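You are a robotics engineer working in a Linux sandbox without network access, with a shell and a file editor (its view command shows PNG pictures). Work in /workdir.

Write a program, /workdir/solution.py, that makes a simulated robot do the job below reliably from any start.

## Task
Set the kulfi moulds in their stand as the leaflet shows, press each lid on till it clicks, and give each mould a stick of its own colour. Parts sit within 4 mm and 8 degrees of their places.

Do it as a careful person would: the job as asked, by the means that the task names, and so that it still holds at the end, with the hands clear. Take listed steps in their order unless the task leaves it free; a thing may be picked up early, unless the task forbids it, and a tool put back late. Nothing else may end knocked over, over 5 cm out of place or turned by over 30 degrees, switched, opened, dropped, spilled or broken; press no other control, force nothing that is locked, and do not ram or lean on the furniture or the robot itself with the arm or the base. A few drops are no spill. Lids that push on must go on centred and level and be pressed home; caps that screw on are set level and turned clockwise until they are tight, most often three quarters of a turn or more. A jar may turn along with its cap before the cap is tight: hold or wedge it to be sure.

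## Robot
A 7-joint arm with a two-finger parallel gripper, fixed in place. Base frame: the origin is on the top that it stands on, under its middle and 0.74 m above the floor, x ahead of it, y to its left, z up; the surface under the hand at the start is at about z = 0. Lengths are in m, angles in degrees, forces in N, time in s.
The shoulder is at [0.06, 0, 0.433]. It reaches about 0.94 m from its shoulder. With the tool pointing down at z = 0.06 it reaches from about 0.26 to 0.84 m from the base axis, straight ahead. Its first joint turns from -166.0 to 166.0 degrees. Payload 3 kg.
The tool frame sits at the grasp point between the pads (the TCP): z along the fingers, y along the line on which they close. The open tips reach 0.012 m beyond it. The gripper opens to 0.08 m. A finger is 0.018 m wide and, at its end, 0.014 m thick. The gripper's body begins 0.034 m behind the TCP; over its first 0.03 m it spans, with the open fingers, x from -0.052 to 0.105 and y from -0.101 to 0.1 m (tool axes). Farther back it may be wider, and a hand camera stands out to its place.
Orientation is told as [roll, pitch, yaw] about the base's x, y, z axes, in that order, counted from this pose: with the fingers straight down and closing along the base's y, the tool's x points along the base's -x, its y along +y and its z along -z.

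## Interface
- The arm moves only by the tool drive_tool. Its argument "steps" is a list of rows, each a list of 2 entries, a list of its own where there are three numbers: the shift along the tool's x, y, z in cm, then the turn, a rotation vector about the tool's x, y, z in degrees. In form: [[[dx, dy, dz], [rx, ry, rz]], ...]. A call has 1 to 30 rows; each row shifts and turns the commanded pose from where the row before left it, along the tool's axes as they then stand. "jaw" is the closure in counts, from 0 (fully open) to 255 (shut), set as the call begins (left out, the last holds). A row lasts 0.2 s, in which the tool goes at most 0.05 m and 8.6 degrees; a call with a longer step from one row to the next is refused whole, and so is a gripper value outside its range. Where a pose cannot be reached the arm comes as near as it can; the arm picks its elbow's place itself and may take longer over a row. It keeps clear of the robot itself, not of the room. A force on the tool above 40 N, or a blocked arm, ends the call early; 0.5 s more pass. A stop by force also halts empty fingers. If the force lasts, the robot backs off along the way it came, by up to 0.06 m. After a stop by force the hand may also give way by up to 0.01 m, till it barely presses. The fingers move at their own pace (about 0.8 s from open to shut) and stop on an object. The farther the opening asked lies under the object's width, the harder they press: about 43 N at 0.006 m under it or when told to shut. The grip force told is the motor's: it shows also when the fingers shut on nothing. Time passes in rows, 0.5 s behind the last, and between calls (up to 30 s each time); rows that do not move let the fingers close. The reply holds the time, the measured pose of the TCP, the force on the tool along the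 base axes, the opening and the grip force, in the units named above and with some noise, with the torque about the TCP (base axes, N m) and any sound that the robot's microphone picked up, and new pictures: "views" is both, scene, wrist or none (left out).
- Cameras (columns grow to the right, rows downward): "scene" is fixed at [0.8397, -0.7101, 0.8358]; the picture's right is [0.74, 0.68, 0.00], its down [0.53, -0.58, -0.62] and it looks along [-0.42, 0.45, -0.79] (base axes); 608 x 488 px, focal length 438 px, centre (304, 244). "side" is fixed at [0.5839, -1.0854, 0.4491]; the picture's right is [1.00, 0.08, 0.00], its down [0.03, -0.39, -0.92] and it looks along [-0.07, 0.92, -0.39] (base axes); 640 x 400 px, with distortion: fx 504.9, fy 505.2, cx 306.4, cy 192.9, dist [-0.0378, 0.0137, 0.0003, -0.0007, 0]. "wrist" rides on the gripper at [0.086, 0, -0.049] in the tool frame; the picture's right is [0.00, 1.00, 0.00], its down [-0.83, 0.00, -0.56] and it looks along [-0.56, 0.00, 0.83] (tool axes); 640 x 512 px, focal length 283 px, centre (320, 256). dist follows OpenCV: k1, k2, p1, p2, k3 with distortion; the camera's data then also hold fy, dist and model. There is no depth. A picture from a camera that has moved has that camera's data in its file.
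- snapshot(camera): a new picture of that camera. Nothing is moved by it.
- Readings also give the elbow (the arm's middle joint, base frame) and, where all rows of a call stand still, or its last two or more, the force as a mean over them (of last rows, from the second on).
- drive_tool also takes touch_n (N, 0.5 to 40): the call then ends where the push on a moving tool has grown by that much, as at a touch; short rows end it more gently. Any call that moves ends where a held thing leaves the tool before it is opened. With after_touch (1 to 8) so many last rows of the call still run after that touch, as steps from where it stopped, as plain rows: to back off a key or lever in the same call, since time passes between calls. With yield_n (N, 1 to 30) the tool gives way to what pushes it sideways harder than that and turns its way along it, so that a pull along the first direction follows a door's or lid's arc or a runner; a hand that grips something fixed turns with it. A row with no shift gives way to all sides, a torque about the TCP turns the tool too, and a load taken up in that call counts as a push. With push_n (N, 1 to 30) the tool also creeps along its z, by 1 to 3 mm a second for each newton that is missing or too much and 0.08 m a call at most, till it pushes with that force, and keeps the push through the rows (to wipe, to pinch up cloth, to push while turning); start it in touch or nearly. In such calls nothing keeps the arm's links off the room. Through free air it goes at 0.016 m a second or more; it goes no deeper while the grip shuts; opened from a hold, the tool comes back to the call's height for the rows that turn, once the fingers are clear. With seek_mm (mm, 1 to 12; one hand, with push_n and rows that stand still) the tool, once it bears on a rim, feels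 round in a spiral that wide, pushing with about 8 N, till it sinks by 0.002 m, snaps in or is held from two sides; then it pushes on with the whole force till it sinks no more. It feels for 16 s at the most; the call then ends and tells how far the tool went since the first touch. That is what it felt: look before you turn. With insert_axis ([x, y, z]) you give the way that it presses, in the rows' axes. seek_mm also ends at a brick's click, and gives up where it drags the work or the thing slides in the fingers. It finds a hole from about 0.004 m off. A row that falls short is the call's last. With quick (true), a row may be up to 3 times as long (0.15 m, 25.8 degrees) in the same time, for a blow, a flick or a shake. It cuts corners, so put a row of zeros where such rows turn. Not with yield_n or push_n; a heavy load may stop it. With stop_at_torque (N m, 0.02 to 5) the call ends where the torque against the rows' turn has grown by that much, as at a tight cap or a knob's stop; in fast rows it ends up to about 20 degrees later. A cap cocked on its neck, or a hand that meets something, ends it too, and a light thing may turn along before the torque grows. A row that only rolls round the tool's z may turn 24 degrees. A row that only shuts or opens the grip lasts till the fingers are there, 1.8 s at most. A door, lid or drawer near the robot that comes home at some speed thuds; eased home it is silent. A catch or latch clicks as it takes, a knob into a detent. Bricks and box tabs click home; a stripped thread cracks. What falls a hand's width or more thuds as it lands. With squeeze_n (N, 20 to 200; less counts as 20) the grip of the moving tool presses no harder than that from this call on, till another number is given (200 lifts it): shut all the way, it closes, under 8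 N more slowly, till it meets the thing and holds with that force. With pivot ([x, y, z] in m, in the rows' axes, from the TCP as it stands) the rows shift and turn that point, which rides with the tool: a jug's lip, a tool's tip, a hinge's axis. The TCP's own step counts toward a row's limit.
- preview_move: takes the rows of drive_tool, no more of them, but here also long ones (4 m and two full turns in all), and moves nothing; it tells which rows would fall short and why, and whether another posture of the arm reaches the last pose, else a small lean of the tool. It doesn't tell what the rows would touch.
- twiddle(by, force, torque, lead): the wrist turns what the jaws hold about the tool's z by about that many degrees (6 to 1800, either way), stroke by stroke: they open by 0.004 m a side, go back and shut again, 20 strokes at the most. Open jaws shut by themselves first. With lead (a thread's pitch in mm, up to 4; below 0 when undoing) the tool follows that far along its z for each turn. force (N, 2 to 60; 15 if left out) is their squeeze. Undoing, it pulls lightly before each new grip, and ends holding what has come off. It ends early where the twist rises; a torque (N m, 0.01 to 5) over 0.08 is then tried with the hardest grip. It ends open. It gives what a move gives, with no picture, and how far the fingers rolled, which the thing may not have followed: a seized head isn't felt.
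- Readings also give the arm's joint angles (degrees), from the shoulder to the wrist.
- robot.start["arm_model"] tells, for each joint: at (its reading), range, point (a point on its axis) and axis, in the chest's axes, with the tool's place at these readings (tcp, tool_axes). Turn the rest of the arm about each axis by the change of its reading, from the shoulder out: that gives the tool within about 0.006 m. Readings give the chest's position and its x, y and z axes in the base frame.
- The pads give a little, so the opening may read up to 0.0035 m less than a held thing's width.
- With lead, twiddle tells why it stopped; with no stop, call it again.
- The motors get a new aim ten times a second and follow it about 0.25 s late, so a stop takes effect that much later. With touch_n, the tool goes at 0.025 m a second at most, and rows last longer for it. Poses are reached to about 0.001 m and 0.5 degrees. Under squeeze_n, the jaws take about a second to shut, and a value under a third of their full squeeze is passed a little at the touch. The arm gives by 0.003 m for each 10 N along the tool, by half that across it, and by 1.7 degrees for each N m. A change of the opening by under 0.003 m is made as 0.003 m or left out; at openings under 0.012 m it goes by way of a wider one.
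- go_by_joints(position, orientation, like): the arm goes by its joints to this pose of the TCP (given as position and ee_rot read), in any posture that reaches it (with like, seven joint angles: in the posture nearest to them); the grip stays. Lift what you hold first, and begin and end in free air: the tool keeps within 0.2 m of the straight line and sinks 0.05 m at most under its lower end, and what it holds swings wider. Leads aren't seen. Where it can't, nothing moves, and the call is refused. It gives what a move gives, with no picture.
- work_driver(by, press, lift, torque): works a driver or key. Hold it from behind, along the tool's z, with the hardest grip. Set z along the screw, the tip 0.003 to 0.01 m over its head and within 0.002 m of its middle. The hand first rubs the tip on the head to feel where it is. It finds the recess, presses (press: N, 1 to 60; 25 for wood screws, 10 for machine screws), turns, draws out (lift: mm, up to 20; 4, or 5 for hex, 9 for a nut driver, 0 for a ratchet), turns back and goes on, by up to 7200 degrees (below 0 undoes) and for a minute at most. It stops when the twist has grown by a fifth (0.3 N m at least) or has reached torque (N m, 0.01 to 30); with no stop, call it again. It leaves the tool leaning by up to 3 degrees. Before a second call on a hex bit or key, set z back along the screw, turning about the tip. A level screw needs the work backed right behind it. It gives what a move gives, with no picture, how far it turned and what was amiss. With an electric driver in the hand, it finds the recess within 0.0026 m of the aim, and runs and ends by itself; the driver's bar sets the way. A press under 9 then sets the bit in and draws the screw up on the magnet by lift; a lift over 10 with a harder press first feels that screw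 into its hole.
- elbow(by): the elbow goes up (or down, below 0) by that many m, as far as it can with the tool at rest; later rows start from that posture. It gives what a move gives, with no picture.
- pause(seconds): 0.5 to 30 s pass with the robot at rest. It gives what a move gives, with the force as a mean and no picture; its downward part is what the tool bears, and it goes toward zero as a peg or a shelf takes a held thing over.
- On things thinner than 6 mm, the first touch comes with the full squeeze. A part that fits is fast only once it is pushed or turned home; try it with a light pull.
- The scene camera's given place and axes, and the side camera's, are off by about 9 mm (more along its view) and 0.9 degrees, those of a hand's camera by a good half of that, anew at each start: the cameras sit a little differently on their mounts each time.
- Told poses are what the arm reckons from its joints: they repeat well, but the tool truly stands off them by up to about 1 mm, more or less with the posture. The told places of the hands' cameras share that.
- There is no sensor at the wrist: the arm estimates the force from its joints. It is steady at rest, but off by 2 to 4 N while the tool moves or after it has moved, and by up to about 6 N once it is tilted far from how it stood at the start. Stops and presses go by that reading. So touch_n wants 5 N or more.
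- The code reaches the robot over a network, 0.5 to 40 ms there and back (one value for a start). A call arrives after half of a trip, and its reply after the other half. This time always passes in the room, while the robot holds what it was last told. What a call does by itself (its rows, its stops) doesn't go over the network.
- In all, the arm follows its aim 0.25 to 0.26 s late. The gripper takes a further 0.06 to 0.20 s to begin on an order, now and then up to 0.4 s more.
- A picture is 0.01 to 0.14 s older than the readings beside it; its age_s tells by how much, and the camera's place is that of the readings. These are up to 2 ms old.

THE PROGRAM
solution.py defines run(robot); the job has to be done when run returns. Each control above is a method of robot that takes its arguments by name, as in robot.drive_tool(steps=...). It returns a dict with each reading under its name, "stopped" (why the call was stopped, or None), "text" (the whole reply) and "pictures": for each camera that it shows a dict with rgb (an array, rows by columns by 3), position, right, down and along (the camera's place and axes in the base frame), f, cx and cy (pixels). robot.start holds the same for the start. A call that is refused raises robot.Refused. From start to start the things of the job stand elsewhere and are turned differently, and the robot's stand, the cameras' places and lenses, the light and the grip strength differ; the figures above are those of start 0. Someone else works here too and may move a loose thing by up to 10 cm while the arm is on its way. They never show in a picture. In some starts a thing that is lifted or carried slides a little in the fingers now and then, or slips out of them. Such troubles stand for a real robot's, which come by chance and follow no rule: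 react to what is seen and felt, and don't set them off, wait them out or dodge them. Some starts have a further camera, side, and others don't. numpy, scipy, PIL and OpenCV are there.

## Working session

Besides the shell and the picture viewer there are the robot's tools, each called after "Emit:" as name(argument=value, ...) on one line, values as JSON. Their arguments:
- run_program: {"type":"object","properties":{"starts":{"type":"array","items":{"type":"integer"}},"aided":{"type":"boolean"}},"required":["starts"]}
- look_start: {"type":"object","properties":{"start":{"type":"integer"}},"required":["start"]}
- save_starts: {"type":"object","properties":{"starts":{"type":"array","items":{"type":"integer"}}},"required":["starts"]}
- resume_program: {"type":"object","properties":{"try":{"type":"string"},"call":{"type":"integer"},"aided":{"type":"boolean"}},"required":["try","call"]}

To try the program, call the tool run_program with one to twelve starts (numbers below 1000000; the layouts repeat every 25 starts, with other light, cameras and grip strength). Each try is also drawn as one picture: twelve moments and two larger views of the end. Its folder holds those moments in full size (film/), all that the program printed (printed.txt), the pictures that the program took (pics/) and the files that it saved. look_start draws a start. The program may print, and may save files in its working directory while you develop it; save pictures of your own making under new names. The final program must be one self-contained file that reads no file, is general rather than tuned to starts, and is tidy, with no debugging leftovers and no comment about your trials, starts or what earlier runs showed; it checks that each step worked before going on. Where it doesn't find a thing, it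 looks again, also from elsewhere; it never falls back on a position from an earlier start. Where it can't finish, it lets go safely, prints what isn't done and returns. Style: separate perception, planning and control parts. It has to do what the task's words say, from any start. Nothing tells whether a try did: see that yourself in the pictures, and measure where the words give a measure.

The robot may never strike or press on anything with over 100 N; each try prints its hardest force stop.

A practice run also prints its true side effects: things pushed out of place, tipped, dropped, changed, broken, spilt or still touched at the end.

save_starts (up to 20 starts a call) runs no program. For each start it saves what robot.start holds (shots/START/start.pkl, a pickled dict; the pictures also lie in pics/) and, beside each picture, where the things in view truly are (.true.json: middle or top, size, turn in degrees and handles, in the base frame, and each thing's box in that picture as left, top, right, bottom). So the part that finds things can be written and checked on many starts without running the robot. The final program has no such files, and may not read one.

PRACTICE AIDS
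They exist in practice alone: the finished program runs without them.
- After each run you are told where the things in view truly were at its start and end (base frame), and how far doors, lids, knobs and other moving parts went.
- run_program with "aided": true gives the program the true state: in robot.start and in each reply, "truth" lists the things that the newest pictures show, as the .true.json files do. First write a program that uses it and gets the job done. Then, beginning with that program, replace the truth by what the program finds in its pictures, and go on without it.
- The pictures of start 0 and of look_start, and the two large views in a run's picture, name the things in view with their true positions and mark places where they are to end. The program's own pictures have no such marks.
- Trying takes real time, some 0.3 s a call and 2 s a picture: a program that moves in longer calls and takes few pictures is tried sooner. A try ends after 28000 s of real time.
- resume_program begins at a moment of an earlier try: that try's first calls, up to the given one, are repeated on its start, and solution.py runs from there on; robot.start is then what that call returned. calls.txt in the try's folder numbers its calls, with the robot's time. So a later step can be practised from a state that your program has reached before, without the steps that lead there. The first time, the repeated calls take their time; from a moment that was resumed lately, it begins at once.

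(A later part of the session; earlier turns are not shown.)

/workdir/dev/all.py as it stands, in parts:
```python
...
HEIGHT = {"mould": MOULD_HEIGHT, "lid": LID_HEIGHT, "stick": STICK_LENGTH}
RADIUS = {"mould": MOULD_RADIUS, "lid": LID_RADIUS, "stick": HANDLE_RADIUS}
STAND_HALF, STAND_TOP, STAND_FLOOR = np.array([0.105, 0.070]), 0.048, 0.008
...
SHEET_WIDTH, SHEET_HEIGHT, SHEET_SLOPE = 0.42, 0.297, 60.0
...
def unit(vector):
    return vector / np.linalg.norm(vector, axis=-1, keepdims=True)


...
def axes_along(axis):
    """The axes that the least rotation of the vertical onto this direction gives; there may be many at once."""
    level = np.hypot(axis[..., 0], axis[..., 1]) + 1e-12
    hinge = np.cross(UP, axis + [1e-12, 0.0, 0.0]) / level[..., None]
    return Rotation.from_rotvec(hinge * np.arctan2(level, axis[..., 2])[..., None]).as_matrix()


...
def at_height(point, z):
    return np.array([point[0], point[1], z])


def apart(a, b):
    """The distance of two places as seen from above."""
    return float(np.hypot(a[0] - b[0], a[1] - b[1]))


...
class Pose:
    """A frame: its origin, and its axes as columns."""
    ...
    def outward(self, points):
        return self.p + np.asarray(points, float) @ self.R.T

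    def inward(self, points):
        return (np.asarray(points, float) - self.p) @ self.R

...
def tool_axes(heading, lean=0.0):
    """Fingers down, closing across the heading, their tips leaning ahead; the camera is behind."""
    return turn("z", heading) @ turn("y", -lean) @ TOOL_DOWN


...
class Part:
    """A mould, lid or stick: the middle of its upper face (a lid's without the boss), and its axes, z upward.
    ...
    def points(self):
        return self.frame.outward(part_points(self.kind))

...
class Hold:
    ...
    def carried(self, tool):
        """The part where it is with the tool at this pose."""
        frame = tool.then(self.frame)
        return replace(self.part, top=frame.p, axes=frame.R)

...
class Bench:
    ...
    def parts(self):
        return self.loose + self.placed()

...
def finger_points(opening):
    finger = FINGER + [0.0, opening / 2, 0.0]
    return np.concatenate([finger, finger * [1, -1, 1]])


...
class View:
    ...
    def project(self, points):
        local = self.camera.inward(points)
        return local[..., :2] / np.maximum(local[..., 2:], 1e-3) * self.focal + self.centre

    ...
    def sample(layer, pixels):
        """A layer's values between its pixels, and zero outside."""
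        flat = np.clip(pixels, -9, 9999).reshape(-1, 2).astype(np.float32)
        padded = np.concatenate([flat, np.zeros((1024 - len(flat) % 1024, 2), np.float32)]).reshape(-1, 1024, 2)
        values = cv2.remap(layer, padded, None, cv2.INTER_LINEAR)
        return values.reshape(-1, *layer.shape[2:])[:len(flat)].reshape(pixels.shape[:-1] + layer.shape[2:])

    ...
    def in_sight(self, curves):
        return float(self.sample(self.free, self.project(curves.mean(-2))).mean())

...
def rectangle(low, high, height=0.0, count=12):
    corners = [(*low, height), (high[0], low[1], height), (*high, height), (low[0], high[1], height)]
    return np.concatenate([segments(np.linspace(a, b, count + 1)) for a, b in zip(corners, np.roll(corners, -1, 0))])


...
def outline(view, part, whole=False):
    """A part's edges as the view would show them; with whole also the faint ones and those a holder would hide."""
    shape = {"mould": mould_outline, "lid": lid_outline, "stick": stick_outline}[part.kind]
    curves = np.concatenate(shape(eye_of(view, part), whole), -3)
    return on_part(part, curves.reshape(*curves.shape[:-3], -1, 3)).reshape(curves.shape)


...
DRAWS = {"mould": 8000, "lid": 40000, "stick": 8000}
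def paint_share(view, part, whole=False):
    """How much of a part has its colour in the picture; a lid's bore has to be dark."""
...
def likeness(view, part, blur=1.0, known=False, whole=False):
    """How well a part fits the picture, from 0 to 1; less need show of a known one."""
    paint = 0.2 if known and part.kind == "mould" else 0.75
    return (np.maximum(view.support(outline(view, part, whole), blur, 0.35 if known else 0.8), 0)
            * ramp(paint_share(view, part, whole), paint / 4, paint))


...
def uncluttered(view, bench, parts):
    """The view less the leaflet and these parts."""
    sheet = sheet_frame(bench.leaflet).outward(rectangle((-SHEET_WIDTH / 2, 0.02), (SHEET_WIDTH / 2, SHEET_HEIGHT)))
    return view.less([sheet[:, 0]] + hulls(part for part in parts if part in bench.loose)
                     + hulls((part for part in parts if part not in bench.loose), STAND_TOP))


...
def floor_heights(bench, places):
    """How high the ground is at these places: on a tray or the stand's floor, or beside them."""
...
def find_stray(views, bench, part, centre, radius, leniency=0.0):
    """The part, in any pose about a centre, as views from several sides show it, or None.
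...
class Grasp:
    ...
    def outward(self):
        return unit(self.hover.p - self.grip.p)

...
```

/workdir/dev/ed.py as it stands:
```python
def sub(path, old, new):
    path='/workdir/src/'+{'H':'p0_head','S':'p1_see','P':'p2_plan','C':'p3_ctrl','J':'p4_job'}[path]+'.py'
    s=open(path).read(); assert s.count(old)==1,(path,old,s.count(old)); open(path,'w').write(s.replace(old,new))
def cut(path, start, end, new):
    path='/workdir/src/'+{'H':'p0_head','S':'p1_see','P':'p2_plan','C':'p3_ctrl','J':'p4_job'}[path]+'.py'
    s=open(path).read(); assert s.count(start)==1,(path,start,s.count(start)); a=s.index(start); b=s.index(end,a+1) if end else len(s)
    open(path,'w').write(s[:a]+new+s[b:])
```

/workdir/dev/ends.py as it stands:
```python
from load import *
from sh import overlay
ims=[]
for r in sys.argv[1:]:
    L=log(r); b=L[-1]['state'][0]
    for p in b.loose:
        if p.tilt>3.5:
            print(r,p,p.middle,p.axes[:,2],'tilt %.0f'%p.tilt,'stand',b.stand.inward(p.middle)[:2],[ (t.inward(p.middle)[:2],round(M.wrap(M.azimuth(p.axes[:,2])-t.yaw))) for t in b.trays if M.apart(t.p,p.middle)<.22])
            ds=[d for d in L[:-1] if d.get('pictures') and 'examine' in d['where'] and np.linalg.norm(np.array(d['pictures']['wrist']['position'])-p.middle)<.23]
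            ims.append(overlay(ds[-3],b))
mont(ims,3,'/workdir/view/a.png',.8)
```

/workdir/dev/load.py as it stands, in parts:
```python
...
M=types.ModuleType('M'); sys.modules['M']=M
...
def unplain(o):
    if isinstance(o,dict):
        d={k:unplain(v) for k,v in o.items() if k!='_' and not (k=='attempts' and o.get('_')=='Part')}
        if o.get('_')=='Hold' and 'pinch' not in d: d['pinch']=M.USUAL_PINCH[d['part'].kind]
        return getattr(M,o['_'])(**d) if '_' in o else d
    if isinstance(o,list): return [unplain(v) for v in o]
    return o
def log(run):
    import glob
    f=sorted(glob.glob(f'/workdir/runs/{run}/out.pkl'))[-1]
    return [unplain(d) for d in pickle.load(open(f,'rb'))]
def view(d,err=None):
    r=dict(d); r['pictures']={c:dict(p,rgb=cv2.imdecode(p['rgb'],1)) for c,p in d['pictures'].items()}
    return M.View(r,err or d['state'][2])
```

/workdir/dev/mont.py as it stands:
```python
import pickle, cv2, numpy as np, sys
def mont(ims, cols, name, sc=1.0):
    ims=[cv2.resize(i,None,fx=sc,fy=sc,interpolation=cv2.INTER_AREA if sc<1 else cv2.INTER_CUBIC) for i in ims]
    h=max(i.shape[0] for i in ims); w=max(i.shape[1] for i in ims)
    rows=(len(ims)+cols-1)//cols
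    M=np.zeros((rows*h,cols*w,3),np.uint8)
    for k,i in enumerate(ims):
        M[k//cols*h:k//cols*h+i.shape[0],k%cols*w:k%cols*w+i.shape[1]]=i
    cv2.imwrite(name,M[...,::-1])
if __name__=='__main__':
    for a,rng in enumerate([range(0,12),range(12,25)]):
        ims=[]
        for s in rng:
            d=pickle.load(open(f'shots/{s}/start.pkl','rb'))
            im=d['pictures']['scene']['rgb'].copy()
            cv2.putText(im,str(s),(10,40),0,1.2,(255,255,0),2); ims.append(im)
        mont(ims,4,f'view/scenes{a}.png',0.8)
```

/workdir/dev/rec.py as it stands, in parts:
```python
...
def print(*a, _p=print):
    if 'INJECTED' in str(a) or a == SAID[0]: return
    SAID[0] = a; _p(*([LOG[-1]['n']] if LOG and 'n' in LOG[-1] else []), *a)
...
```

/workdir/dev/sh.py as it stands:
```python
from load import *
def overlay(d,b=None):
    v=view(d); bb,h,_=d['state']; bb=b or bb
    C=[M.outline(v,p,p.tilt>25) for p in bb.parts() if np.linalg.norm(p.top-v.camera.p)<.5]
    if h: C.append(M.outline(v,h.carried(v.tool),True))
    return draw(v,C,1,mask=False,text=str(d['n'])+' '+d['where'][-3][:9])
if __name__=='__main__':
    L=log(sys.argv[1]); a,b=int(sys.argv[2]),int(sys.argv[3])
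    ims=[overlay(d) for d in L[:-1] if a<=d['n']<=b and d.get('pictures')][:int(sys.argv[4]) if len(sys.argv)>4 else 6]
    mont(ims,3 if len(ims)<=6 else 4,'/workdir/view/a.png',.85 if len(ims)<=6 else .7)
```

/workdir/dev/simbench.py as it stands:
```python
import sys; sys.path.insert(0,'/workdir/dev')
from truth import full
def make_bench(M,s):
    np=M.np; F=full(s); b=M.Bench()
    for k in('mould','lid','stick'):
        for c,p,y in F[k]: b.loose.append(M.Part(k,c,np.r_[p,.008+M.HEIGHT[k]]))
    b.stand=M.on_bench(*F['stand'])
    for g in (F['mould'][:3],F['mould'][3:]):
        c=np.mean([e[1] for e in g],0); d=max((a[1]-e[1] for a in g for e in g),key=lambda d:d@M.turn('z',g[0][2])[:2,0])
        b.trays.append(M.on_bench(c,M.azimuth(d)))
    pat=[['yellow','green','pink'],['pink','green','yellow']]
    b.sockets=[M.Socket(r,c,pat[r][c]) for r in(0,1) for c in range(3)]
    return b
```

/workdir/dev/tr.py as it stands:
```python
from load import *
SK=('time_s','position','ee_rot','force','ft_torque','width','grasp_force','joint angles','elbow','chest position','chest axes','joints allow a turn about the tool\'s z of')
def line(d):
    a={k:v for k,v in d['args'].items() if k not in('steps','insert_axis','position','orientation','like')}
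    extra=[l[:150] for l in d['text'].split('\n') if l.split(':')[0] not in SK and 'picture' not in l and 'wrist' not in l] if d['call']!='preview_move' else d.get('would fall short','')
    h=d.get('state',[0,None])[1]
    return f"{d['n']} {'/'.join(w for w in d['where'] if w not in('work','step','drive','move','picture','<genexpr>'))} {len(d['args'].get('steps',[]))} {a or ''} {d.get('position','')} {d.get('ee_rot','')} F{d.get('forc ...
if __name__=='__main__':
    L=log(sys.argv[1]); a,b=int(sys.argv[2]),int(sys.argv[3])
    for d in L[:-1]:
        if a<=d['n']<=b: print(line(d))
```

```bash
cd /workdir && sed -n 360,700p src/p1_see.py; cat dev/slips.py
```

```text
    scores = likeness(views[-1], part.moved(shifts), 2.0, True, whole) - 5 * np.linalg.norm(shifts, axis=1)
    found = refine(views, part.moved(shifts[scores.argmax()]))
    return found.top if likeness(views[-1], found, 1.5, True, whole) > least else None


def floor_heights(bench, places):
    """How high the ground is at these places: on a tray or the stand's floor, or beside them."""
    on_tray = (np.abs(bench.stand.inward(places)[:, :2]) < STAND_HALF).all(1) | (not bench.trays)
    for tray in bench.trays:
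        spots = tray.inward(places)[:, :2]
        on_tray |= ((spots > TRAY_LOW) & (spots < TRAY_HIGH)).all(1)
    return TRAY_FLOOR * on_tray


def find_parts(view, bench):
    """The upright parts in a view besides the known ones. What one part explains is not counted for another."""
    rest, rated, found = uncluttered(view, bench, bench.parts()), [], []
    for kind in HEIGHT:
        places = np.concatenate([
            grid[np.abs(floor_heights(bench, grid) + HEIGHT[kind] - grid[:, 2]) < 0.001]
            for grid in (rest.places(HEIGHT[kind] + floor, 2, SIGHT) for floor in (0.0, TRAY_FLOOR))])
        for colour in ("white",) if kind == "lid" else COLOURS:
            tops = places[paint_share(rest, Part(kind, colour, places)) > 0.4]
            scores = likeness(view, Part(kind, colour, tops), 1.5) if len(tops) else tops[:, 0]
            for index in peaks(tops, scores, RADIUS[kind], 0.35, 10):
                part = refine([view], Part(kind, colour, tops[index], doubtful=bool(bench.trays)))
                rated.append((likeness(view, part), part))
    for score, part in sorted(rated, key=lambda entry: -entry[0]):
        if score > NEW and rest.sample(rest.free, rest.project(painted_points(view, part))).mean() > 0.5:
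            found.append(part)
            rest = rest.less(hulls([part]))
    return found


def share_in_sight(view, bench, part):
    return among(view, bench, part).in_sight(outline(view, part))


def plain_to_see(view, bench, part):
    return share_in_sight(view, bench, part) > 0.85 and np.linalg.norm(part.top - view.camera.p) < SIGHT


def take_stock(bench, view):
    """Bring the list of loose parts in line with a view."""
    for part in [part for part in bench.loose if plain_to_see(view, bench, part)]:
        top = locate([view], bench, part)
        if top is None:
            bench.loose.remove(part)
        else:
            part.top = top
    for part in find_parts(view, bench):
        if all(np.linalg.norm(part.top - other.top) > RADIUS[part.kind] for other in bench.parts()):
            bench.loose.append(part)


def refine_freely(views, part):
    def posed(values):
        return part.laid(part.middle + values[:3], unit(part.axes @ [values[3], values[4], 1.0]))
    return posed(fit_edges(views, lambda values, view: outline(view, posed(values), True), np.zeros(5),
                           [0.005, 0.005, 0.005, 0.15, 0.15]))


def likely_poses(views, part, centre, radius):
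    """Middles and axes, drawn at random, for which at least two views show the part's colour along it."""
    def painted(points):
        shares = [view.sample(view.paint[part.colour] * view.free, view.project(points)) for view in views]
        return np.sort(shares, 0)[-2:].min(0)

    draw = np.random.default_rng(0)
    middles = draw.uniform(at_height(centre - radius, 0.003), at_height(centre + radius, 0.125), (1000000, 3))
    middles = middles[painted(middles) > 0.5]
    if not len(middles):
        return middles, middles
    middles, axes = draw.choice(middles, 400000), unit(draw.normal(size=(400000, 3)))
    first, second = (axes,) * 2 if part.kind != "lid" else np.moveaxis(axes_along(axes), -1, 0)[:2]
    reach = max(0.45 * HEIGHT[part.kind], 0.8 * RADIUS[part.kind])
    paint = sum(painted(middles + side * reach * way) for way in (first, second) for side in (-1, 1))
    best = np.argsort(-paint.round(1), kind="stable")[:DRAWS[part.kind]]
    return middles[best], axes[best]


def find_stray(views, bench, part, centre, radius, leniency=0.0):
    """The part, in any pose about a centre, as views from several sides show it, or None.

    Many poses are tried, and the best breed new ones ever closer to themselves.
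    """
    def rated(poses, blur):
        return np.mean([likeness(view, poses, blur, whole=True) for view in views], 0)

    alike = [other for other in bench.parts() if other.colour == part.colour and not other.doubtful]
    views, draw = [uncluttered(view, bench, alike) for view in views], np.random.default_rng(0)
    middles, axes = likely_poses(views, part, centre, radius)
    if not len(middles):
        return None
    for blur, shift, tip in ((3.5, 0.004, 0.1), (3.0, 0.003, 0.07), (2.0, 0.002, 0.05), (1.5, 0.001, 0.03), (1.5, 0, 0)):
        scores = np.concatenate([rated(part.laid(middles[k:k + 5000], axes[k:k + 5000]), blur)
                                 for k in range(0, len(axes), 5000)])
        parents = peaks(np.c_[middles, 0.03 * axes], scores, shift + 0.002, -1.0, 100)
        middles, axes = np.repeat(middles[parents], 30, 0), np.repeat(axes[parents], 30, 0)
        child = (np.arange(len(axes)) % 30 > 0)[:, None]
        middles = middles + child * draw.normal(size=axes.shape) * shift
        axes = unit(axes + child * draw.normal(size=axes.shape) * tip * (2.5 if part.kind == "lid" else 1))
        axes[1::30] *= -1
    best = max((refine_freely(views, part.laid(middles[k], axes[k])) for k in range(0, min(len(axes), 120), 30)),
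               key=lambda fit: rated(fit, 1.0))
    if rated(best, 1.0) < STRAY[part.kind] * (1 - leniency):
        return None
    return best.laid(best.middle, UP) if best.tilt < UPRIGHT else best


def tray_slots(kind):
    return [(k * TRAY_PITCH, {"lid": LID_ROW, "mould": 0.0, "stick": STICK_ROW}[kind], 0.0) for k in (-1, 0, 1)]


def astray(bench, part):
    """Whether a loose part is anywhere else than upright in its row on a tray."""
    slots = [slot for tray in bench.trays for slot in tray.outward(tray_slots(part.kind))]
    return part.tilt > UPRIGHT or all(apart(part.top, slot) > 0.012 for slot in slots)


def find_trays(bench):
    """The trays' poses, from the rows in which the loose parts stand."""
    places = np.array([part.top[:2] for part in bench.loose]).reshape(-1, 2)
    slots = np.array([tray_slots(part.kind) for part in bench.loose])

    def misfit(values):
        gaps = on_bench(values, values[2]).outward(slots)[..., :2] - places[:, None]
        return gaps[np.arange(len(gaps)), dot(gaps, gaps).argmin(1)] / 0.005

    def members(values):
        return np.exp(-dot(misfit(values), misfit(values)) / 4).sum()

    trays = []
    guesses = [(*(place - (turn("z", yaw) @ slot)[:2]), yaw) for place, own in zip(places, slots) for slot in own
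               for yaw in bench.stand.yaw + np.arange(-45, 46, 3)]
    for guess in sorted(guesses, key=members, reverse=True):
        if members(guess) > 2.2 and all(apart(guess, tray.p) > 0.25 for tray in trays):
            fit = least_squares(lambda values: misfit(values).ravel(), guess, loss="arctan", x_scale=[0.005, 0.005, 2])
            trays.append(on_bench(fit.x, fit.x[2]))
    return trays


def find_held(view, hold):
    """How a part now sits in the fingers, or None. It may have slid down; other changes need clear evidence."""
    def held(values):
        return Hold(hold.part, hold.pinch, values[:3], *values[3:])

    def model(values, _):
        return outline(view, held(values).carried(view.tool), True)

    def likeliest(tilt, shifts):
        part = replace(hold, lean=hold.lean + tilt).carried(view.tool).moved(shifts @ view.tool.R.T)
        scores = view.support(outline(view, part, True), 1.5) - 3 * np.linalg.norm(shifts, axis=1) - 0.003 * abs(tilt)
        return scores.max(), *(hold.top + shifts[scores.argmax()]), hold.lean + tilt, hold.roll

    def rated(guess, spread, handicap):
        values = fit_edges([view], model, guess, spread, (3.0, 2.0, 1.5))
        return view.snugness(model(values, view)) - handicap, held(values)

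    tight, loose = [0.0002, 0.0002, 0.0005, 0.25, 0.25], [0.002, 0.0004, 0.002, 1.0, 1.0]
    slides = np.outer(np.arange(-0.002, 0.025, 0.0005), view.tool.R.T @ -UP)
    fits = [rated(likeliest(0, slides)[1:], tight, 0.0)]
    if fits[0][0] < 0.7:
        shifts = np.mgrid[-12:13, 0:1, -12:25].reshape(3, -1).T * 0.001
        guesses = sorted((likeliest(tilt, shifts) for tilt in range(-30, 31, 3)), reverse=True)
        fits += [rated(guess[1:], loose, 0.15) for guess in guesses[:5]]
    score, best = max(fits, key=lambda fit: fit[0])
    return best if score > HELD else None


# ======================================================================================
# Perception: the stand and the leaflet
# ======================================================================================

def socket_ring(socket):
    """The middle, in the stand's frame, and the radius of the uppermost ring that a place shows."""
    for kind in ("lid", "mould"):
        if kind in socket.parts:
            return at_height(socket.local, socket.parts[kind].top[2]), RADIUS[kind]
    return at_height(socket.local, STAND_TOP), HOLE_RADIUS


def stand_curves(sockets):
    return np.concatenate([rectangle(-STAND_HALF, STAND_HALF, STAND_TOP)]
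                          + [middle + arc(radius, 0.0, count=16) for middle, radius in map(socket_ring, sockets)])


def fit_stand(views, sockets, stand):
    curves = stand_curves(sockets)
    values = fit_edges(views, lambda values, _: on_bench(values, values[2]).outward(curves),
                       [*stand.p[:2], stand.yaw], [0.01, 0.01, 5.0])
    return on_bench(values, values[2])


def stand_view(view, bench):
    """The view less what the parts hide of the stand's top."""
    return view.behind(hulls(bench.loose), at_height(bench.stand.p, STAND_TOP)).less(hulls(bench.placed(), STAND_TOP))


def stand_evidence(view, bench):
    """How well a view bears out the stand's edges and its places; one of these may be hidden or changed."""
    bare, scores = stand_view(view, bench), []
    for socket in bench.sockets:
        part = socket.uppermost
        hole = bench.stand.outward(at_height(socket.local, STAND_TOP) + arc(HOLE_RADIUS, 0.0))
        if part is not None:
            scores.append(likeness(among(view, bench, part), part, 2.0, True))
        else:
            covered = view.in_sight(hole) - bare.in_sight(hole) > 0.65
            scores.append(NEW if covered else bare.support(hole, 1.5, 0.35))
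    edges = bare.support(bench.stand.outward(rectangle(-STAND_HALF, STAND_HALF, STAND_TOP)), 1.5, 0.5)
    return (edges + sorted(scores)[1] + np.mean(scores)) / 3


def guess_stands(view, bench):
    """Likely poses of the stand: each ring in the picture is tried as each of its places."""
    curves, rings, guesses = stand_curves(bench.sockets), {}, []
    yaws = range(0, 180, 2) if bench.stand is None else bench.stand.yaw + np.arange(-60, 61, 2)
    for middle, radius in map(socket_ring, bench.sockets):
        if radius not in rings:
            places = view.places(middle[2], 2, 0.9)
            if bench.stand is not None:
                places = places[np.linalg.norm(places - bench.stand.p, axis=1) < 0.25]
            scores = view.support(places[:, None, None] + arc(radius, 0.0, count=12), 1.5, 0.8)
            rings[radius] = places[peaks(places, scores, radius, 0.2, 40)]
        for yaw in yaws if len(rings[radius]) else ():
            origins = rings[radius] - turn("z", yaw) @ middle
            scores = view.support(origins[:, None, None] + curves @ turn("z", yaw).T, 1.5, 0.7)
            guesses += [(scores[index], *origins[index][:2], yaw) for index in peaks(origins, scores, 0.02, 0.1, 2)]
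    guesses = np.reshape(guesses, (-1, 4))
    stands = [on_bench(guesses[index, 1:], guesses[index, 3])
              for index in peaks(guesses[:, 1:] * [1, 1, 0.002], guesses[:, 0], 0.01, 0.1, 5)]
    return stands if bench.stand is None else stands + [bench.stand]


def find_stand(view, bench):
    """The stand's pose, or None."""
    stands = [fit_stand([view], bench.sockets, stand) for stand in guess_stands(view, bench)]
    scores = [stand_evidence(view, copy.deepcopy(bench).move_stand(stand)) for stand in stands]
    return stands[np.argmax(scores)] if stands and max(scores) > NEW else None


def confirm_stand(view, bench):
    """The stand's pose if the view shows it about where it was thought to be, or None."""
    view = stand_view(view, bench)
    empty = [Socket(socket.row, socket.column) for socket in bench.sockets]
    stand = fit_stand([view], empty, bench.stand)
    return stand if view.support(stand.outward(stand_curves(empty)), 1.5, 0.15) > NEW else None


def calibrate(views, bench):
    """The stand's pose and the error of the camera's mount, from views of the empty stand from all sides."""
    curves, spread = stand_curves(bench.sockets), np.array([0.05, 0.05, 20.0, 0.005, 0.005, 0.009, 0.7, 0.7, 0.7])

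    def model(values, view):
        true_camera = view.told.then(small_move(values[3:]))
        return view.camera.outward(true_camera.inward(on_bench(values, values[2]).outward(curves)))

    def fitting(values, view):
        return view.support(model(values, view), 1.5, 0.7)

    def unshifted(stand):
        return np.r_[stand.p[:2], stand.yaw, np.zeros(6)]

    seen = []
    for view in views:
        fits = [fit_edges([view], model, unshifted(stand), spread, (8.0, 5.0, 3.0, 1.5))
                for stand in guess_stands(view, bench)]
        best = max(fits, key=lambda values: fitting(values, view))
        if fitting(best, view) > NEW:
            seen.append((view, view.project(model(best, view))))
    guess = unshifted(bench.stand)

    def misfit(change):
        gaps = [view.project(model(guess + change * spread, view)) - pixels for view, pixels in seen]
        return np.concatenate([np.ravel(gaps) / 2, change])

    guess = guess + least_squares(misfit, np.zeros(9), loss="soft_l1").x * spread
    values = fit_edges(views, model, guess, spread, (3.0, 2.0, 1.5))
    if len(views) < 3 or min(fitting(values, view) for view in views) < NEW:
        raise Trouble("the views of the stand do not agree")
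    return on_bench(values, values[2]), small_move(values[3:])


PLAN_MIDDLE, PLAN_HALF = np.array([0.1008, 0.0454, 0.0]), np.array([0.0519, 0.0345])
PLAN_SCALE, DISC_RADIUS, DOT_RADIUS = 0.488, 0.0115, 0.0018


def plan_curves(sockets):
    """The leaflet's drawing of the stand from above, in the sheet's frame."""
    return PLAN_MIDDLE + np.concatenate([rectangle(-PLAN_HALF, PLAN_HALF, count=6)]
                                        + [PLAN_SCALE * s.local + arc(DISC_RADIUS, 0.0, count=8) for s in sockets])


def sheet_curves(sockets):
    edges = rectangle((-SHEET_WIDTH / 2, 0.0), (SHEET_WIDTH / 2, SHEET_HEIGHT), count=8)
    return np.concatenate([edges[edges[:, :, 1].max(1) < SHEET_HEIGHT / 2], plan_curves(sockets)])


def find_leaflet(view, sockets, stand):
    """The score and the pose that fit best for a leaflet behind the stand."""
    curves, found = sheet_curves(sockets), []
    grid = np.mgrid[-0.2:0.2:0.005, 0.12:0.42:0.005, 0:1].reshape(3, -1).T
    origins = stand.outward(grid)
    for yaw in stand.yaw + np.arange(-39, 40, 3):
        turned = sheet_frame(on_bench((0.0, 0.0), yaw)).outward(curves)
        scores = view.support(origins[:, None, None] + turned, 2.0, 0.8)
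        found += [(scores[index], *origins[index][:2], yaw) for index in peaks(origins, scores, 0.02, 0.1, 2)]

    def model(values, _):
        return sheet_frame(on_bench(values, values[2])).outward(curves)

    fits = [fit_edges([view], model, guess[1:], [0.02, 0.02, 5.0]) for guess in sorted(found, reverse=True)[:6]]
    rated = [(view.support(model(values, view), 1.0, 0.8), on_bench(values, values[2])) for values in fits]
    return max(rated, key=lambda entry: entry[0], default=(0.0, None))


def read_leaflet(view, sockets, leaflet):
    """The colour that the leaflet's plan shows in each place, or None if it isn't clear."""
    curves = plan_curves(sockets)

    def sheet(values):
        return sheet_frame(leaflet).then(small_move(values))

    values = fit_edges([view], lambda values, _: sheet(values).outward(curves), np.zeros(6),
                       [0.01, 0.01, 0.005, 2.0, 2.0, 2.0], (6.0, 4.0, 2.5, 1.5))
    if view.support(sheet(values).outward(curves), 1.0, 1.0) < SURE:
        return None
    colours = []
    for socket in sockets:
        spot, paper = (view.sample(view.image, view.project(sheet(values).outward(
            PLAN_MIDDLE + PLAN_SCALE * socket.local + ring_points(radius, [0.0])))).mean(0)
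            for radius in (DOT_RADIUS / 2, 0.75 * DISC_RADIUS))
        hue, saturation, _ = cv2.cvtColor(np.float32([[spot / paper]]), cv2.COLOR_RGB2HSV)[0, 0]
        misses = [abs(wrap(hue - own)) for own in (338, 45, 125)]
        if saturation < 0.12 or min(misses) > 35:
            return None
        colours.append(COLOURS[int(np.argmin(misses))])
    return colours
from load import *
import glob
for r in sorted(sum((glob.glob('/workdir/runs/%s*'%a) for a in sys.argv[1:]),[])):
    run=os.path.basename(r); L=log(run)
    for i,d in enumerate(L[:-1]):
        t=d.get('text','')
        if 'left the tool' in t or 'thud' in t:
            h=d['state'][1]; j=i-1
            while 'position' not in L[j]: j-=1
            k=i
            while L[k]['args'].get('jaw')!=255: k-=1
            print(run,d['n'],'/'.join(d['where'][-4:]),h and (str(h.part),round(h.lean),h.top.round(4)),'from',L[j]['position'],'to',d['position'],'w',L[j]['width'],d['width'],'t since grip %.1f'%(d['time_s']-L[k]['time_s']),[l for l in t.split('\n') if 'heard' in l],'placed',len(d['state'][0].placed()))
        if 'force on the tool' in t and 'as was asked' not in t: print(run,d['n'],'FORCE','/'.join(d['where'][-4:]),d['position'],d['ee_rot'],d['force'],d['width'],[l[:120] for l in t.split('\n') if 'stopped' in l])
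```

```bash
cd /workdir/dev && timeout 550 python slips.py 011 012 013 014 015 017 018 019 020 021 2>&1 | cut -c1-260 | grep -v "FORCE" | grep "pick\|carry_over\|take_aim\|place" | head -60
```

```text
013_start17 278 place/carry_over/move/drive ('white lid', 0, array([-0.0001, -0.    ,  0.0076])) from [0.6707, 0.4323, 0.16] to [0.5562, 0.2883, 0.1604] w 0.0479 0.0163 t since grip 4.8 ['heard: thud'] placed 8
015_start100 238 step/pick/move/drive ('white lid', 0, array([0.0005, 0.    , 0.006 ])) from [0.6342, -0.4882, 0.048] to [0.6352, -0.4878, 0.1281] w 0.0476 0.0143 t since grip 2.3 [] placed 8
015_start106 313 place/carry_over/move/drive ('white lid', -12, array([-0.0035,  0.    ,  0.008 ])) from [0.3339, 0.0164, 0.1605] to [0.4348, 0.2067, 0.1601] w 0.0476 0.0 t since grip 4.1 [] placed 11
015_start118 159 step/pick/move/drive ('pink mould', 24, array([-0.0022, -0.    , -0.0011])) from [0.773, 0.4555, 0.1058] to [0.7728, 0.455, 0.201] w 0.0405 0.0 t since grip 2.4 [] placed 5
015_start120 284 step/pick/move/drive ('white lid', -4, array([-0.0011, -0.    ,  0.0062])) from [0.2442, 0.1239, 0.0506] to [0.3114, 0.1678, 0.16] w 0.0479 0.0053 t since grip 2.6 ['heard: thud'] placed 10
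017_start203 409 step/pick/move/drive ('green stick', 0, array([ 0.0001, -0.    , -0.0118])) from [0.1931, 0.2539, 0.1002] to [0.1934, 0.2536, 0.145] w 0.0122 0.0 t since grip 1.2 [] placed 15
018_start209 204 step/pick/move/drive ('green mould', 24, array([-0.0021,  0.    , -0.0008])) from [0.8754, 0.205, 0.106] to [0.8757, 0.2047, 0.2049] w 0.0407 0.0126 t since grip 2.6 ['heard: thud'] placed 5
018_start209 767 step/pick/move/drive ('green stick', 0, array([-0.0001,  0.    , -0.0114])) from [0.2193, 0.2649, 0.1006] to [0.219, 0.2646, 0.1464] w 0.0122 0.0 t since grip 1.3 [] placed 15
019_start305 433 step/pick/move/drive ('yellow stick', 0, array([ 0.0004,  0.    , -0.0119])) from [0.3841, -0.0273, 0.1001] to [0.3833, -0.0268, 0.1447] w 0.0123 0.0 t since grip 1.3 [] placed 15
020_start403 201 step/pick/move/drive ('yellow mould', 56, array([-0.0051, -0.    ,  0.0006])) from [0.3853, 0.1536, 0.0644] to [0.3856, 0.1538, 0.2051] w 0.0409 0.0169 t since grip 2.7 ['heard: thud'] placed 3
020_start408 44 step/pick/move/drive ('yellow mould', 0, array([ 0.    ,  0.    , -0.0016])) from [0.7251, 0.1641, 0.1062] to [0.7249, 0.1644, 0.205] w 0.0406 0.0 t since grip 2.3 ['heard: thud'] placed 0
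020_start408 195 work/step/set_down/drive ('green mould', -88, array([ 0.0256, -0.    ,  0.0027])) from [0.566, -0.0095, 0.2056] to [0.5661, -0.009, 0.1596] w 0.0391 0.0 t since grip 7.9 [] placed 0
020_start412 44 step/pick/move/drive ('yellow mould', 0, array([-0.0001,  0.    , -0.0011])) from [0.7073, 0.1881, 0.1065] to [0.7076, 0.1881, 0.2007] w 0.0409 0.0182 t since grip 2.3 [] placed 0
020_start412 255 step/pick/move/drive ('pink mould', -8, array([ 0.0001,  0.    , -0.0017])) from [0.181, 0.1941, 0.1059] to [0.3056, 0.2334, 0.205] w 0.0416 0.0096 t since grip 3.0 [] placed 4
```

```bash
cd /workdir/dev && cat > t21.py <<'EOF'
from load import *
from collections import Counter
for run,a in (('021_start511',1192),('021_start517',649),('021_start502',589)):
    L=log(run)
    ds=[d for d in L[:-1] if d['n']>=a and d.get('pictures')]
    print(run,[(d['n'],d['where'][-3][:8],d['where'][-4][:8]) for d in ds[:14]])
    for i in (1,4):
        g=ds[i:i+3]; b=g[-1]['state'][0]; vs=[view(d) for d in g]
        print([ (str(p),p.middle,round(p.tilt)) for p in b.loose if p.doubtful])
        c=M.at_height(np.array(L[a-1]['position']),.03)
        t=time.time(); f=M.find_stray(vs,b,M.Part('lid','white',c,doubtful=True),c,.15,.9)
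        alike=[o for o in b.parts() if o.colour=='white' and not o.doubtful]
        vv=[M.uncluttered(v,b,alike) for v in vs]
        print(i,f and (b.stand.inward(f.middle),round(f.tilt),[round(float(M.likeness(v,f,1.,whole=True)),2) for v in vv],[round(float(M.paint_share(v,f,True)),2) for v in vv],[round(v.in_sight(M.outline(v,f,True)),2) for v in vv]),'%.1fs'%(time.time()-t))
EOF
python t21.py
```

```text
021_start511 [(1197, 'look_at', 'inspect_'), (1201, 'look_rou', 'search_l'), (1205, 'look_rou', 'search_l'), (1209, 'look_rou', 'search_l'), (1213, 'look_rou', 'examine'), (1217, 'look_rou', 'examine'), (1221, 'look_rou', 'examine'), (1225, 'look_rou', 'search_l'), (1229, 'look_rou', 'search_l'), (1233, 'look_rou', 'search_l'), (1237, 'look_rou', 'search_l'), (1241, 'look_rou', 'search_l'), (1245, 'look_rou', 'search_l'), (1249, 'look_rou', 'examine')]
[]
1 (array([0.0918, 0.1535, 0.0201]), 116, [0.66, 0.35, 0.69], [1.0, 0.7, 1.0], [1.0, 0.64, 0.89]) 6.3s
[('white lid', array([0.5942, 0.0558, 0.0201]), 116)]
4 (array([0.1124, 0.153 , 0.012 ]), 99, [0.66, 0.5, 0.04], [1.0, 0.87, 0.44], [1.0, 0.7, 0.78]) 7.1s
021_start517 [(654, 'look_at', 'inspect_'), (658, 'look_rou', 'search_l'), (662, 'look_rou', 'search_l'), (666, 'look_rou', 'search_l'), (670, 'look_rou', 'examine'), (674, 'look_rou', 'examine'), (678, 'look_rou', 'examine'), (682, 'look_rou', 'search_l'), (686, 'look_rou', 'search_l'), (690, 'look_rou', 'search_l'), (694, 'look_rou', 'search_l'), (698, 'look_rou', 'search_l'), (702, 'look_rou', 'search_l'), (706, 'look_rou', 'examine')]
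[]
1 (array([-0.0796,  0.165 ,  0.023 ]), 123, [0.53, 0.47, 0.51], [0.7, 0.7, 0.7], [1.0, 0.75, 0.87]) 6.8s
[('white lid', array([0.6048, 0.1059, 0.023 ]), 123)]
4 (array([0.0083, 0.0945, 0.0545]), 120, [0.68, 0.18, 0.58], [0.77, 0.7, 0.78], [1.0, 1.0, 1.0]) 6.7s
021_start502 [(594, 'look_at', 'inspect_'), (598, 'look_rou', 'search_l'), (602, 'look_rou', 'search_l'), (606, 'look_rou', 'search_l'), (610, 'look_rou', 'search_l'), (614, 'look_rou', 'search_l'), (618, 'look_rou', 'search_l'), (622, 'look_rou', 'search_l'), (626, 'look_rou', 'search_l'), (630, 'look_rou', 'search_l'), (634, 'look_rou', 'search_l'), (638, 'look_rou', 'search_l'), (642, 'look_rou', 'search_l'), (646, 'look_rou', 'search_l')]
[]
1 (array([ 0.183 , -0.1366,  0.0063]), 58, [0.23, 0.64, 0.47], [0.7, 0.7, 0.69], [1.0, 0.9, 1.0]) 6.7s
[]
4 (array([-0.0636,  0.1394,  0.025 ]), 126, [0.57, 0.62, 0.62], [0.75, 1.0, 1.0], [0.63, 0.99, 1.0]) 6.3s
```

```bash
cd /workdir/dev && python ends.py 021_start505; cat cover.py; python tr.py 021_start505 884 887 | cut -c1-200
```

```text
021_start505 green stick [0.6838 0.3274 0.0146] [-0.5791 -0.8152  0.0119] tilt 89 stand [-0.194   0.0288] [(array([0.0485, 0.0341]), 9)]
# planner coverage for dropped parts: cover.py KIND POSE N [seed]
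from load import *
from simbench import make_bench
from dataclasses import replace
VERB=os.environ.get('V')
def state(s,kind,rng):
    b=make_bench(M,s); b.leaflet=M.on_bench(b.stand.outward([0,.22,0]),b.stand.yaw)
    n=list(M.HEIGHT).index(kind)*6+int(rng.integers(6))
    for i in range(n+1):
        w=M.next_sockets(b)
        p,so=next((p,so) for p in sorted(b.loose,key=lambda p:abs(M.apart(p.top,M.SHOULDER)-.52)) for so in w if so.takes(p))
        b.loose.remove(p)
        if i==n: return b,p,so
        p.top=M.seat_of(b,so,p.kind); so.parts[p.kind]=p
def lay(b,p,xy,az,pose):
    ax={'up':M.UP,'flip':-M.UP+[1e-6,0,0]}.get(pose)
    if ax is None:
        el={'mould':5.4,'stick':0,'lid':0}[p.kind]; ax=M.turn('z',az)@M.turn('y',-el)@[1,0,0]
    q=p.laid(M.at_height(xy,0),M.unit(ax)); z=M.floor_heights(b,q.middle[None])[0]
    return q.moved((z-q.points[:,2].min()+(.004 if pose=='flip' and p.kind=='lid' else 0))*M.UP)
def dense(q): return np.concatenate([q.points,np.linspace(q.top,q.top-q.axes[:,2]*M.HEIGHT[q.kind],30)])
def sample(s,kind,pose,rng):
    b,p,so=state(s,kind,rng); sol=M.obstacles(b)
    while True:
        t=rng.random()**2; xy=p.top*(1-t)+b.stand.p*t+rng.normal(size=3)*.05
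        q=lay(b,p,xy,rng.uniform(0,360),pose)
        if M.clearance(sol,[M.ORIGIN],dense(q))>-.0016: return b,q
def settle(b,q):
    if q.tilt<(12 if q.kind=='mould' else 70) and q.kind!='stick': return lay(b,q,q.middle,0,'up')
    if q.tilt>(160 if q.kind=='mould' else 100) and q.kind!='stick': return lay(b,q,q.middle,0,'flip')
    return lay(b,q,q.middle,M.azimuth(q.axes[:,2]),'lie')
def solve(b,q):
    trace=[]
    for k in range(4):
        b.loose.append(q); so=[s for s in M.next_sockets(b) if s.takes(q)]
        g,so=next(M.plan_moves(b,q,so),(None,None)); b.loose.remove(q)
        if g is None: return trace+['NONE']
        if so: return trace+['direct%d'%g.hold.lean]
        h=g.hold
        _,_,rest=next(M.plan_rests(b,h,g.entry,M.wound_heading(g.entry,M.posture(g.entry))))
        c=h.carried(rest); trace.append('') if 0 else 0; q=settle(b,c); VERB and print(round(c.tilt),c.points[:,2].min().round(3),b.stand.inward(c.middle).round(2)); trace.append('down%d%s>%.0f'%(h.lean,'E'*h.pinch.endwise,q.tilt))
    return trace+['LOOP']
if __name__=='__main__':
    kind,pose,N=sys.argv[1],sys.argv[2],int(sys.argv[3]); seed=int(sys.argv[4]) if len(sys.argv)>4 else 0
    from collections import Counter
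    C=Counter(); T=[]
    for i in range(seed,seed+N):
        rng=np.random.default_rng(i); b,q=sample(i%25,kind,pose,rng); t=time.time(); tr=solve(b,q); T.append(time.time()-t)
        C[(len(tr),tr[-1][:4])]+=1
        if tr[-1][0]!='d' or len(tr)>2:
            near=min(b.trays,key=lambda t:M.apart(t.p,q.middle))
            print(i,tr,'r%.2f'%M.apart(q.middle,M.SHOULDER),'dir%.0f'%M.wrap(M.azimuth(q.axes[:,2])-M.azimuth(q.middle-M.SHOULDER)),'tray',near.inward(q.middle)[:2].round(3),'%.0f'%M.wrap(M.azimuth(q.axes[:,2])-near.yaw),'stand',b.stand.inward(q.middle)[:2].round(2),'%.0fs'%T[-1],flush=True)
    print(kind,pose,dict(C),'time mean %.1f max %.1f'%(np.mean(T),max(T)))
884 place/take_aim/look 1 {'views': 'wrist'} [0.4541, 0.2916, 0.2502] [0.2, 68.0, 94.0] F[3.3, 0.4, -0.3] w0.0108 ['mean force: [3.38, 0.38, -0.39]'] H[17.6  0.   6.5]/-68.0
885 place 5 {'touch_n': 8} [0.4587, 0.189, 0.1922] [-1.2, 68.1, 92.8] F[2.3, 1.9, 2.1] w0.0108  H[17.6 -0.   6.6]/-68.3
886 place/take_aim/look 1 {'views': 'wrist'} [0.4587, 0.1889, 0.1923] [-1.1, 68.1, 92.8] F[2.3, 1.9, 2.1] w0.0108 ['mean force: [2.3, 1.82, 2.2]'] H[17.6 -0.   6.6]/-68.3
887 <module>/reorient/rise 2  [0.4586, 0.1897, 0.2499] [-1.1, 68.0, 92.9] F[2.9, 1.2, -0.1] w0.0108  H[18.8 -0.2  6. ]/-68.4
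```

View /workdir/view/a.png

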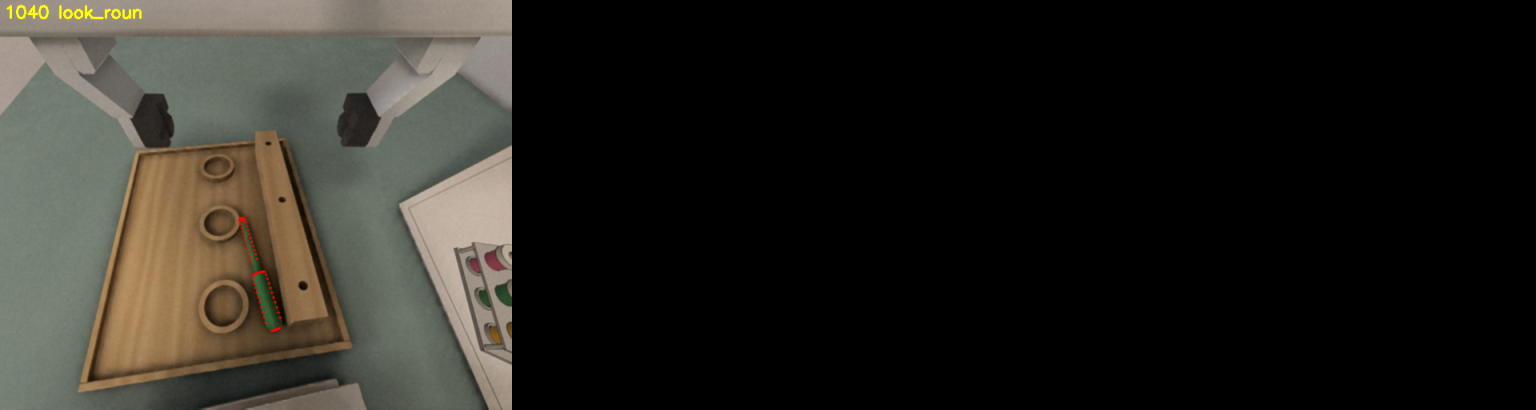

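```bash
cd /workdir/dev && cat > t22.py <<'EOF'
from load import *
L=log('021_start511')
for n in (380,411,442,473):
    h=next(d['state'][1] for d in L[:-1] if d['n']>=n and d['state'][1] is not None)
    print(n,h.lean,h.roll,h.top)
    f=M.finger_points(h.pinch.opening); out=[]
    for lean in range(-80,81,5):
        tool=M.Pose(np.zeros(3),M.tool_axes(0.,lean)); p=h.carried(tool)
        touch=-p.points[:,2].min(); least=max(.001-tool.outward(f)[:,2].min(),.005-tool.outward(M.HAND_BODY)[:,2].min())
        if p.tilt<100: out.append((lean,round(p.tilt),round(1000*(least-touch))))
    print(out)
EOF
python t22.py; python tr.py 021_start511 409 421 | cut -c1-200
```

```text
380 119.99999999999999 5.459277482707692e-16 [-0.0119  0.      0.0101]
[(20, 100, -14), (25, 95, -13), (30, 90, -12), (35, 85, -5), (40, 80, 4), (45, 75, 14), (50, 70, 23), (55, 65, 32), (60, 60, 43), (65, 55, 54), (70, 50, 64), (75, 45, 74), (80, 40, 84)]
411 126.0 3.140668162988003e-16 [-0.0118  0.      0.0109]
[(30, 96, -12), (35, 91, -5), (40, 86, 5), (45, 81, 14), (50, 76, 23), (55, 71, 32), (60, 66, 42), (65, 61, 53), (70, 56, 63), (75, 51, 73), (80, 46, 83)]
442 131.99999999999997 2.3672839837856814e-16 [-0.0115 -0.      0.0122]
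[(35, 97, -6), (40, 92, 4), (45, 87, 14), (50, 82, 22), (55, 77, 31), (60, 72, 42), (65, 67, 52), (70, 62, 62), (75, 57, 72), (80, 52, 81)]
473 132.0 7.09110262395308e-17 [-0.011   0.      0.0115]
[(35, 97, -6), (40, 92, 4), (45, 87, 14), (50, 82, 23), (55, 77, 31), (60, 72, 42), (65, 67, 52), (70, 62, 62), (75, 57, 72), (80, 52, 81)]
409 set_down 18  [0.4889, 0.3824, 0.1602] [0.2, -40.1, -138.7] F[0.2, 1.6, 3.2] w0.0478  H[-11.8   0.   10.9]/126.0
410 <module>/set_down 4 {'touch_n': 8} [0.4885, 0.3823, 0.0511] [0.1, -40.1, -138.1] F[0.2, 0.9, 3.3] w0.0478  H[-11.8   0.   10.9]/126.0
411 set_down/descend 11 {'touch_n': 6} [0.4887, 0.3827, 0.0291] [0.1, -40.1, -138.1] F[2.3, -0.1, 1.3] w0.0478  H[-11.8   0.   10.9]/126.0
412 set_down/let_go/set_jaws 1 {'jaw': 77} [0.4888, 0.3827, 0.0291] [0.1, -40.1, -138.1] F[2.3, -0.2, 1.3] w0.056 ['mean force: [2.37, -0.16, 1.32]'] H[-11.8   0.   10.9]/126.0
413 set_down/let_go 3  [0.4887, 0.3824, 0.079] [0.1, -40.1, -138.2] F[-0.8, 0.3, 3.9] w0.056 
414 examine/look_round/fly_to/rise 8  [0.4892, 0.3825, 0.3197] [0.1, -40.0, -138.1] F[0.7, -2.2, 3.3] w0.056 
415 clear_doubts/examine/look_round/fly_to 0  [0.4643, 0.3721, 0.317] [0.1, 0.0, -168.4] F[-0.2, -1.8, 0.1] w0.056 
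416 examine/look_round/fly_to 5  [0.4643, 0.3726, 0.1669] [0.1, 0.0, -168.3] F[-0.8, -1.8, 0.5] w0.056 
417 clear_doubts/examine/look_round/look 1 {'views': 'wrist'} [0.464, 0.3723, 0.1668] [0.1, 0.0, -168.3] F[-0.8, -1.9, 0.9] w0.056 ['mean force: [-0.76, -1.93, 0.87]']
418 examine/look_round/fly_to/rise 5  [0.4643, 0.3715, 0.3173] [0.2, 0.0, -168.3] F[0.0, -2.3, 0.5] w0.056 
419 clear_doubts/examine/look_round/fly_to 0  [0.4935, 0.3633, 0.3165] [-0.2, -0.1, -48.3] F[0.5, -3.2, 0.1] w0.056 
420 examine/look_round/fly_to 5  [0.4933, 0.363, 0.1669] [-0.1, -0.1, -48.3] F[-1.6, -1.1, 1.4] w0.056 
421 clear_doubts/examine/look_round/look 1 {'views': 'wrist'} [0.4929, 0.3628, 0.1671] [-0.1, -0.1, -48.2] F[-1.6, -0.9, 1.3] w0.056 ['mean force: [-1.59, -0.88, 1.29]']
```

```bash
cd /workdir/dev && cp -r ../src ../bak/src_021 && cat > e7.py <<'EOF'
from ed import *
sub('S','''rectangle((-SHEET_WIDTH / 2, 0.02), (SHEET_WIDTH / 2, SHEET_HEIGHT)))''','''rectangle((-SHEET_WIDTH / 2, 0.0), (SHEET_WIDTH / 2, SHEET_HEIGHT)))''')
cut('S','def likely_poses(','def find_stray(','''def settled(bench, kind, middles, axes):
    """The middles at the heights at which parts with these axes rest on the ground or on the stand."""
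    extent = np.abs(axes[:, 2]) * HEIGHT[kind] / 2 + np.hypot(axes[:, 0], axes[:, 1]) * RADIUS[kind]
    on_stand = (np.abs(bench.stand.inward(middles)[:, :2]) < STAND_HALF).all(1) & (middles[:, 2] > STAND_TOP)
    return np.c_[middles[:, :2], extent + np.where(on_stand, STAND_TOP, floor_heights(bench, middles))]


def likely_poses(views, bench, part, centre, radius):
    """Middles and axes, drawn at random and mostly at rest, along which at least two views show the part's colour."""
    def painted(points):
        shares = [view.sample(view.paint[part.colour] * view.free, view.project(points)) for view in views]
        return np.sort(shares, 0)[-2:].min(0)

    draw = np.random.default_rng(0)
    middles = draw.uniform(at_height(centre - radius, 0.003), at_height(centre + radius, 0.125), (1000000, 3))
    middles = middles[painted(middles) > 0.5]
    if not len(middles):
        return middles, middles
    middles, axes = draw.choice(middles, 400000), unit(draw.normal(size=(400000, 3)))
    middles = np.where(draw.random((len(axes), 1)) < 0.7, settled(bench, part.kind, middles, axes), middles)
    first, second = (axes,) * 2 if part.kind != "lid" else np.moveaxis(axes_along(axes), -1, 0)[:2]
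    reach = max(0.45 * HEIGHT[part.kind], 0.8 * RADIUS[part.kind])
    paint = sum(painted(middles + side * reach * way) for way in (first, second) for side in (-1, 1))
    best = np.argsort(-paint.round(1), kind="stable")[:DRAWS[part.kind]]
    return middles[best], axes[best]


''')
sub('S','likely_poses(views, part, centre, radius)\n    if','likely_poses(views, bench, part, centre, radius)\n    if')
EOF
cat ed.py | head -20; cat > strays.py <<'EOF'
# regression set for the stray search: strays.py build | run
from load import *
import glob
if sys.argv[1]=='build':
    C=[]
    for r in sorted(glob.glob('/workdir/runs/02[01]_*')):
        run=os.path.basename(r); L=log(run)
        for i,d in enumerate(L[:-1]):
            if 'INJECTED' in str(d.get('stopped')):
                ds=[e for e in L[i:-1] if e.get('pictures') and 'search_lacking' in e['where'] and 'examine' not in e['where']][:3]
                if len(ds)<3 or ds[0]['n']>d['n']+25: continue
                h=d['state'][1]
                nxt=next((e for e in L[i+1:-1] if 'choose_move' in e['where'] or 'pick' in e['where']),None)
                b0=ds[-1]['state'][0]; truth=None
                if nxt:
                    new=[p for p in nxt['state'][0].loose if p.kind==h.part.kind and p.colour==h.part.colour and all(np.linalg.norm(p.top-q.top)>.005 for q in b0.loose)]
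                    truth=new[0] if new else None
                C.append((run,d['n'],h.part,M.at_height(np.array(d['position']),.03),ds,truth))
    import dataclasses
    def plain(o):
        if dataclasses.is_dataclass(o): return {'_': type(o).__name__, **{k: plain(v) for k, v in vars(o).items()}}
        if isinstance(o, dict): return {k: plain(v) for k, v in o.items()}
        if isinstance(o, (list, tuple)): return [plain(v) for v in o]
        return o
    pickle.dump(plain(C),open('strays.pkl','wb')); print(len(C))
else:
    ok=0;n=0
    for run,k,part,c,ds,truth in unplain(pickle.load(open('strays.pkl','rb'))):
        b=ds[-1]['state'][0]; vs=[view(d) for d in ds]
        f=M.find_stray(vs,b,M.Part(part.kind,part.colour,c,doubtful=True),c,.15,.25)
        good=bool(truth and f and np.linalg.norm(f.middle-truth.middle)<.01); ok+=good; n+=1
        if not good: print(run,k,part,'found',f and (b.stand.inward(f.middle).round(3),round(f.tilt)),'truth',truth and (b.stand.inward(truth.middle).round(3),round(truth.tilt),'d%.2f'%M.apart(truth.middle,c)),flush=True)
    print(ok,'of',n)
EOF
python strays.py build && timeout 500 python strays.py run
```

```text
def sub(path, old, new):
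    path='/workdir/src/'+{'H':'p0_head','S':'p1_see','P':'p2_plan','C':'p3_ctrl','J':'p4_job'}[path]+'.py'
    s=open(path).read(); assert s.count(old)==1,(path,old,s.count(old)); open(path,'w').write(s.replace(old,new))
def cut(path, start, end, new):
    path='/workdir/src/'+{'H':'p0_head','S':'p1_see','P':'p2_plan','C':'p3_ctrl','J':'p4_job'}[path]+'.py'
    s=open(path).read(); assert s.count(start)==1,(path,start,s.count(start)); a=s.index(start); b=s.index(end,a+1) if end else len(s)
    open(path,'w').write(s[:a]+new+s[b:])
51
020_start401 115 yellow mould found (array([ 0.163, -0.169,  0.046]), 157) truth (array([ 0.185, -0.188,  0.019]), 85, 'd0.19')
020_start401 377 white lid found None truth (array([-0.033, -0.038,  0.072]), 113, 'd0.02')
020_start416 272 pink mould found None truth (array([-0.227,  0.052,  0.026]), 85, 'd0.21')
021_start502 588 white lid found None truth None
021_start505 1019 green stick found (array([-0.193,  0.028,  0.015]), 90) truth None
021_start511 585 white lid found None truth None
021_start511 1191 white lid found (array([0.093, 0.159, 0.003]), 63) truth None
021_start517 648 white lid found None truth None
43 of 51
```

```bash
cd /workdir/dev && grep -c "def settled" ../src/p1_see.py; python e7.py && timeout 560 python strays.py run
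```

```text
0
020_start401 115 yellow mould found (array([ 0.165, -0.171,  0.043]), 157) truth (array([ 0.185, -0.188,  0.019]), 85, 'd0.19')
020_start416 272 pink mould found None truth (array([-0.227,  0.052,  0.026]), 85, 'd0.21')
021_start502 588 white lid found None truth None
021_start505 1019 green stick found (array([-0.193,  0.028,  0.015]), 91) truth None
021_start511 585 white lid found None truth None
021_start511 1191 white lid found None truth None
021_start517 648 white lid found None truth None
44 of 51
```

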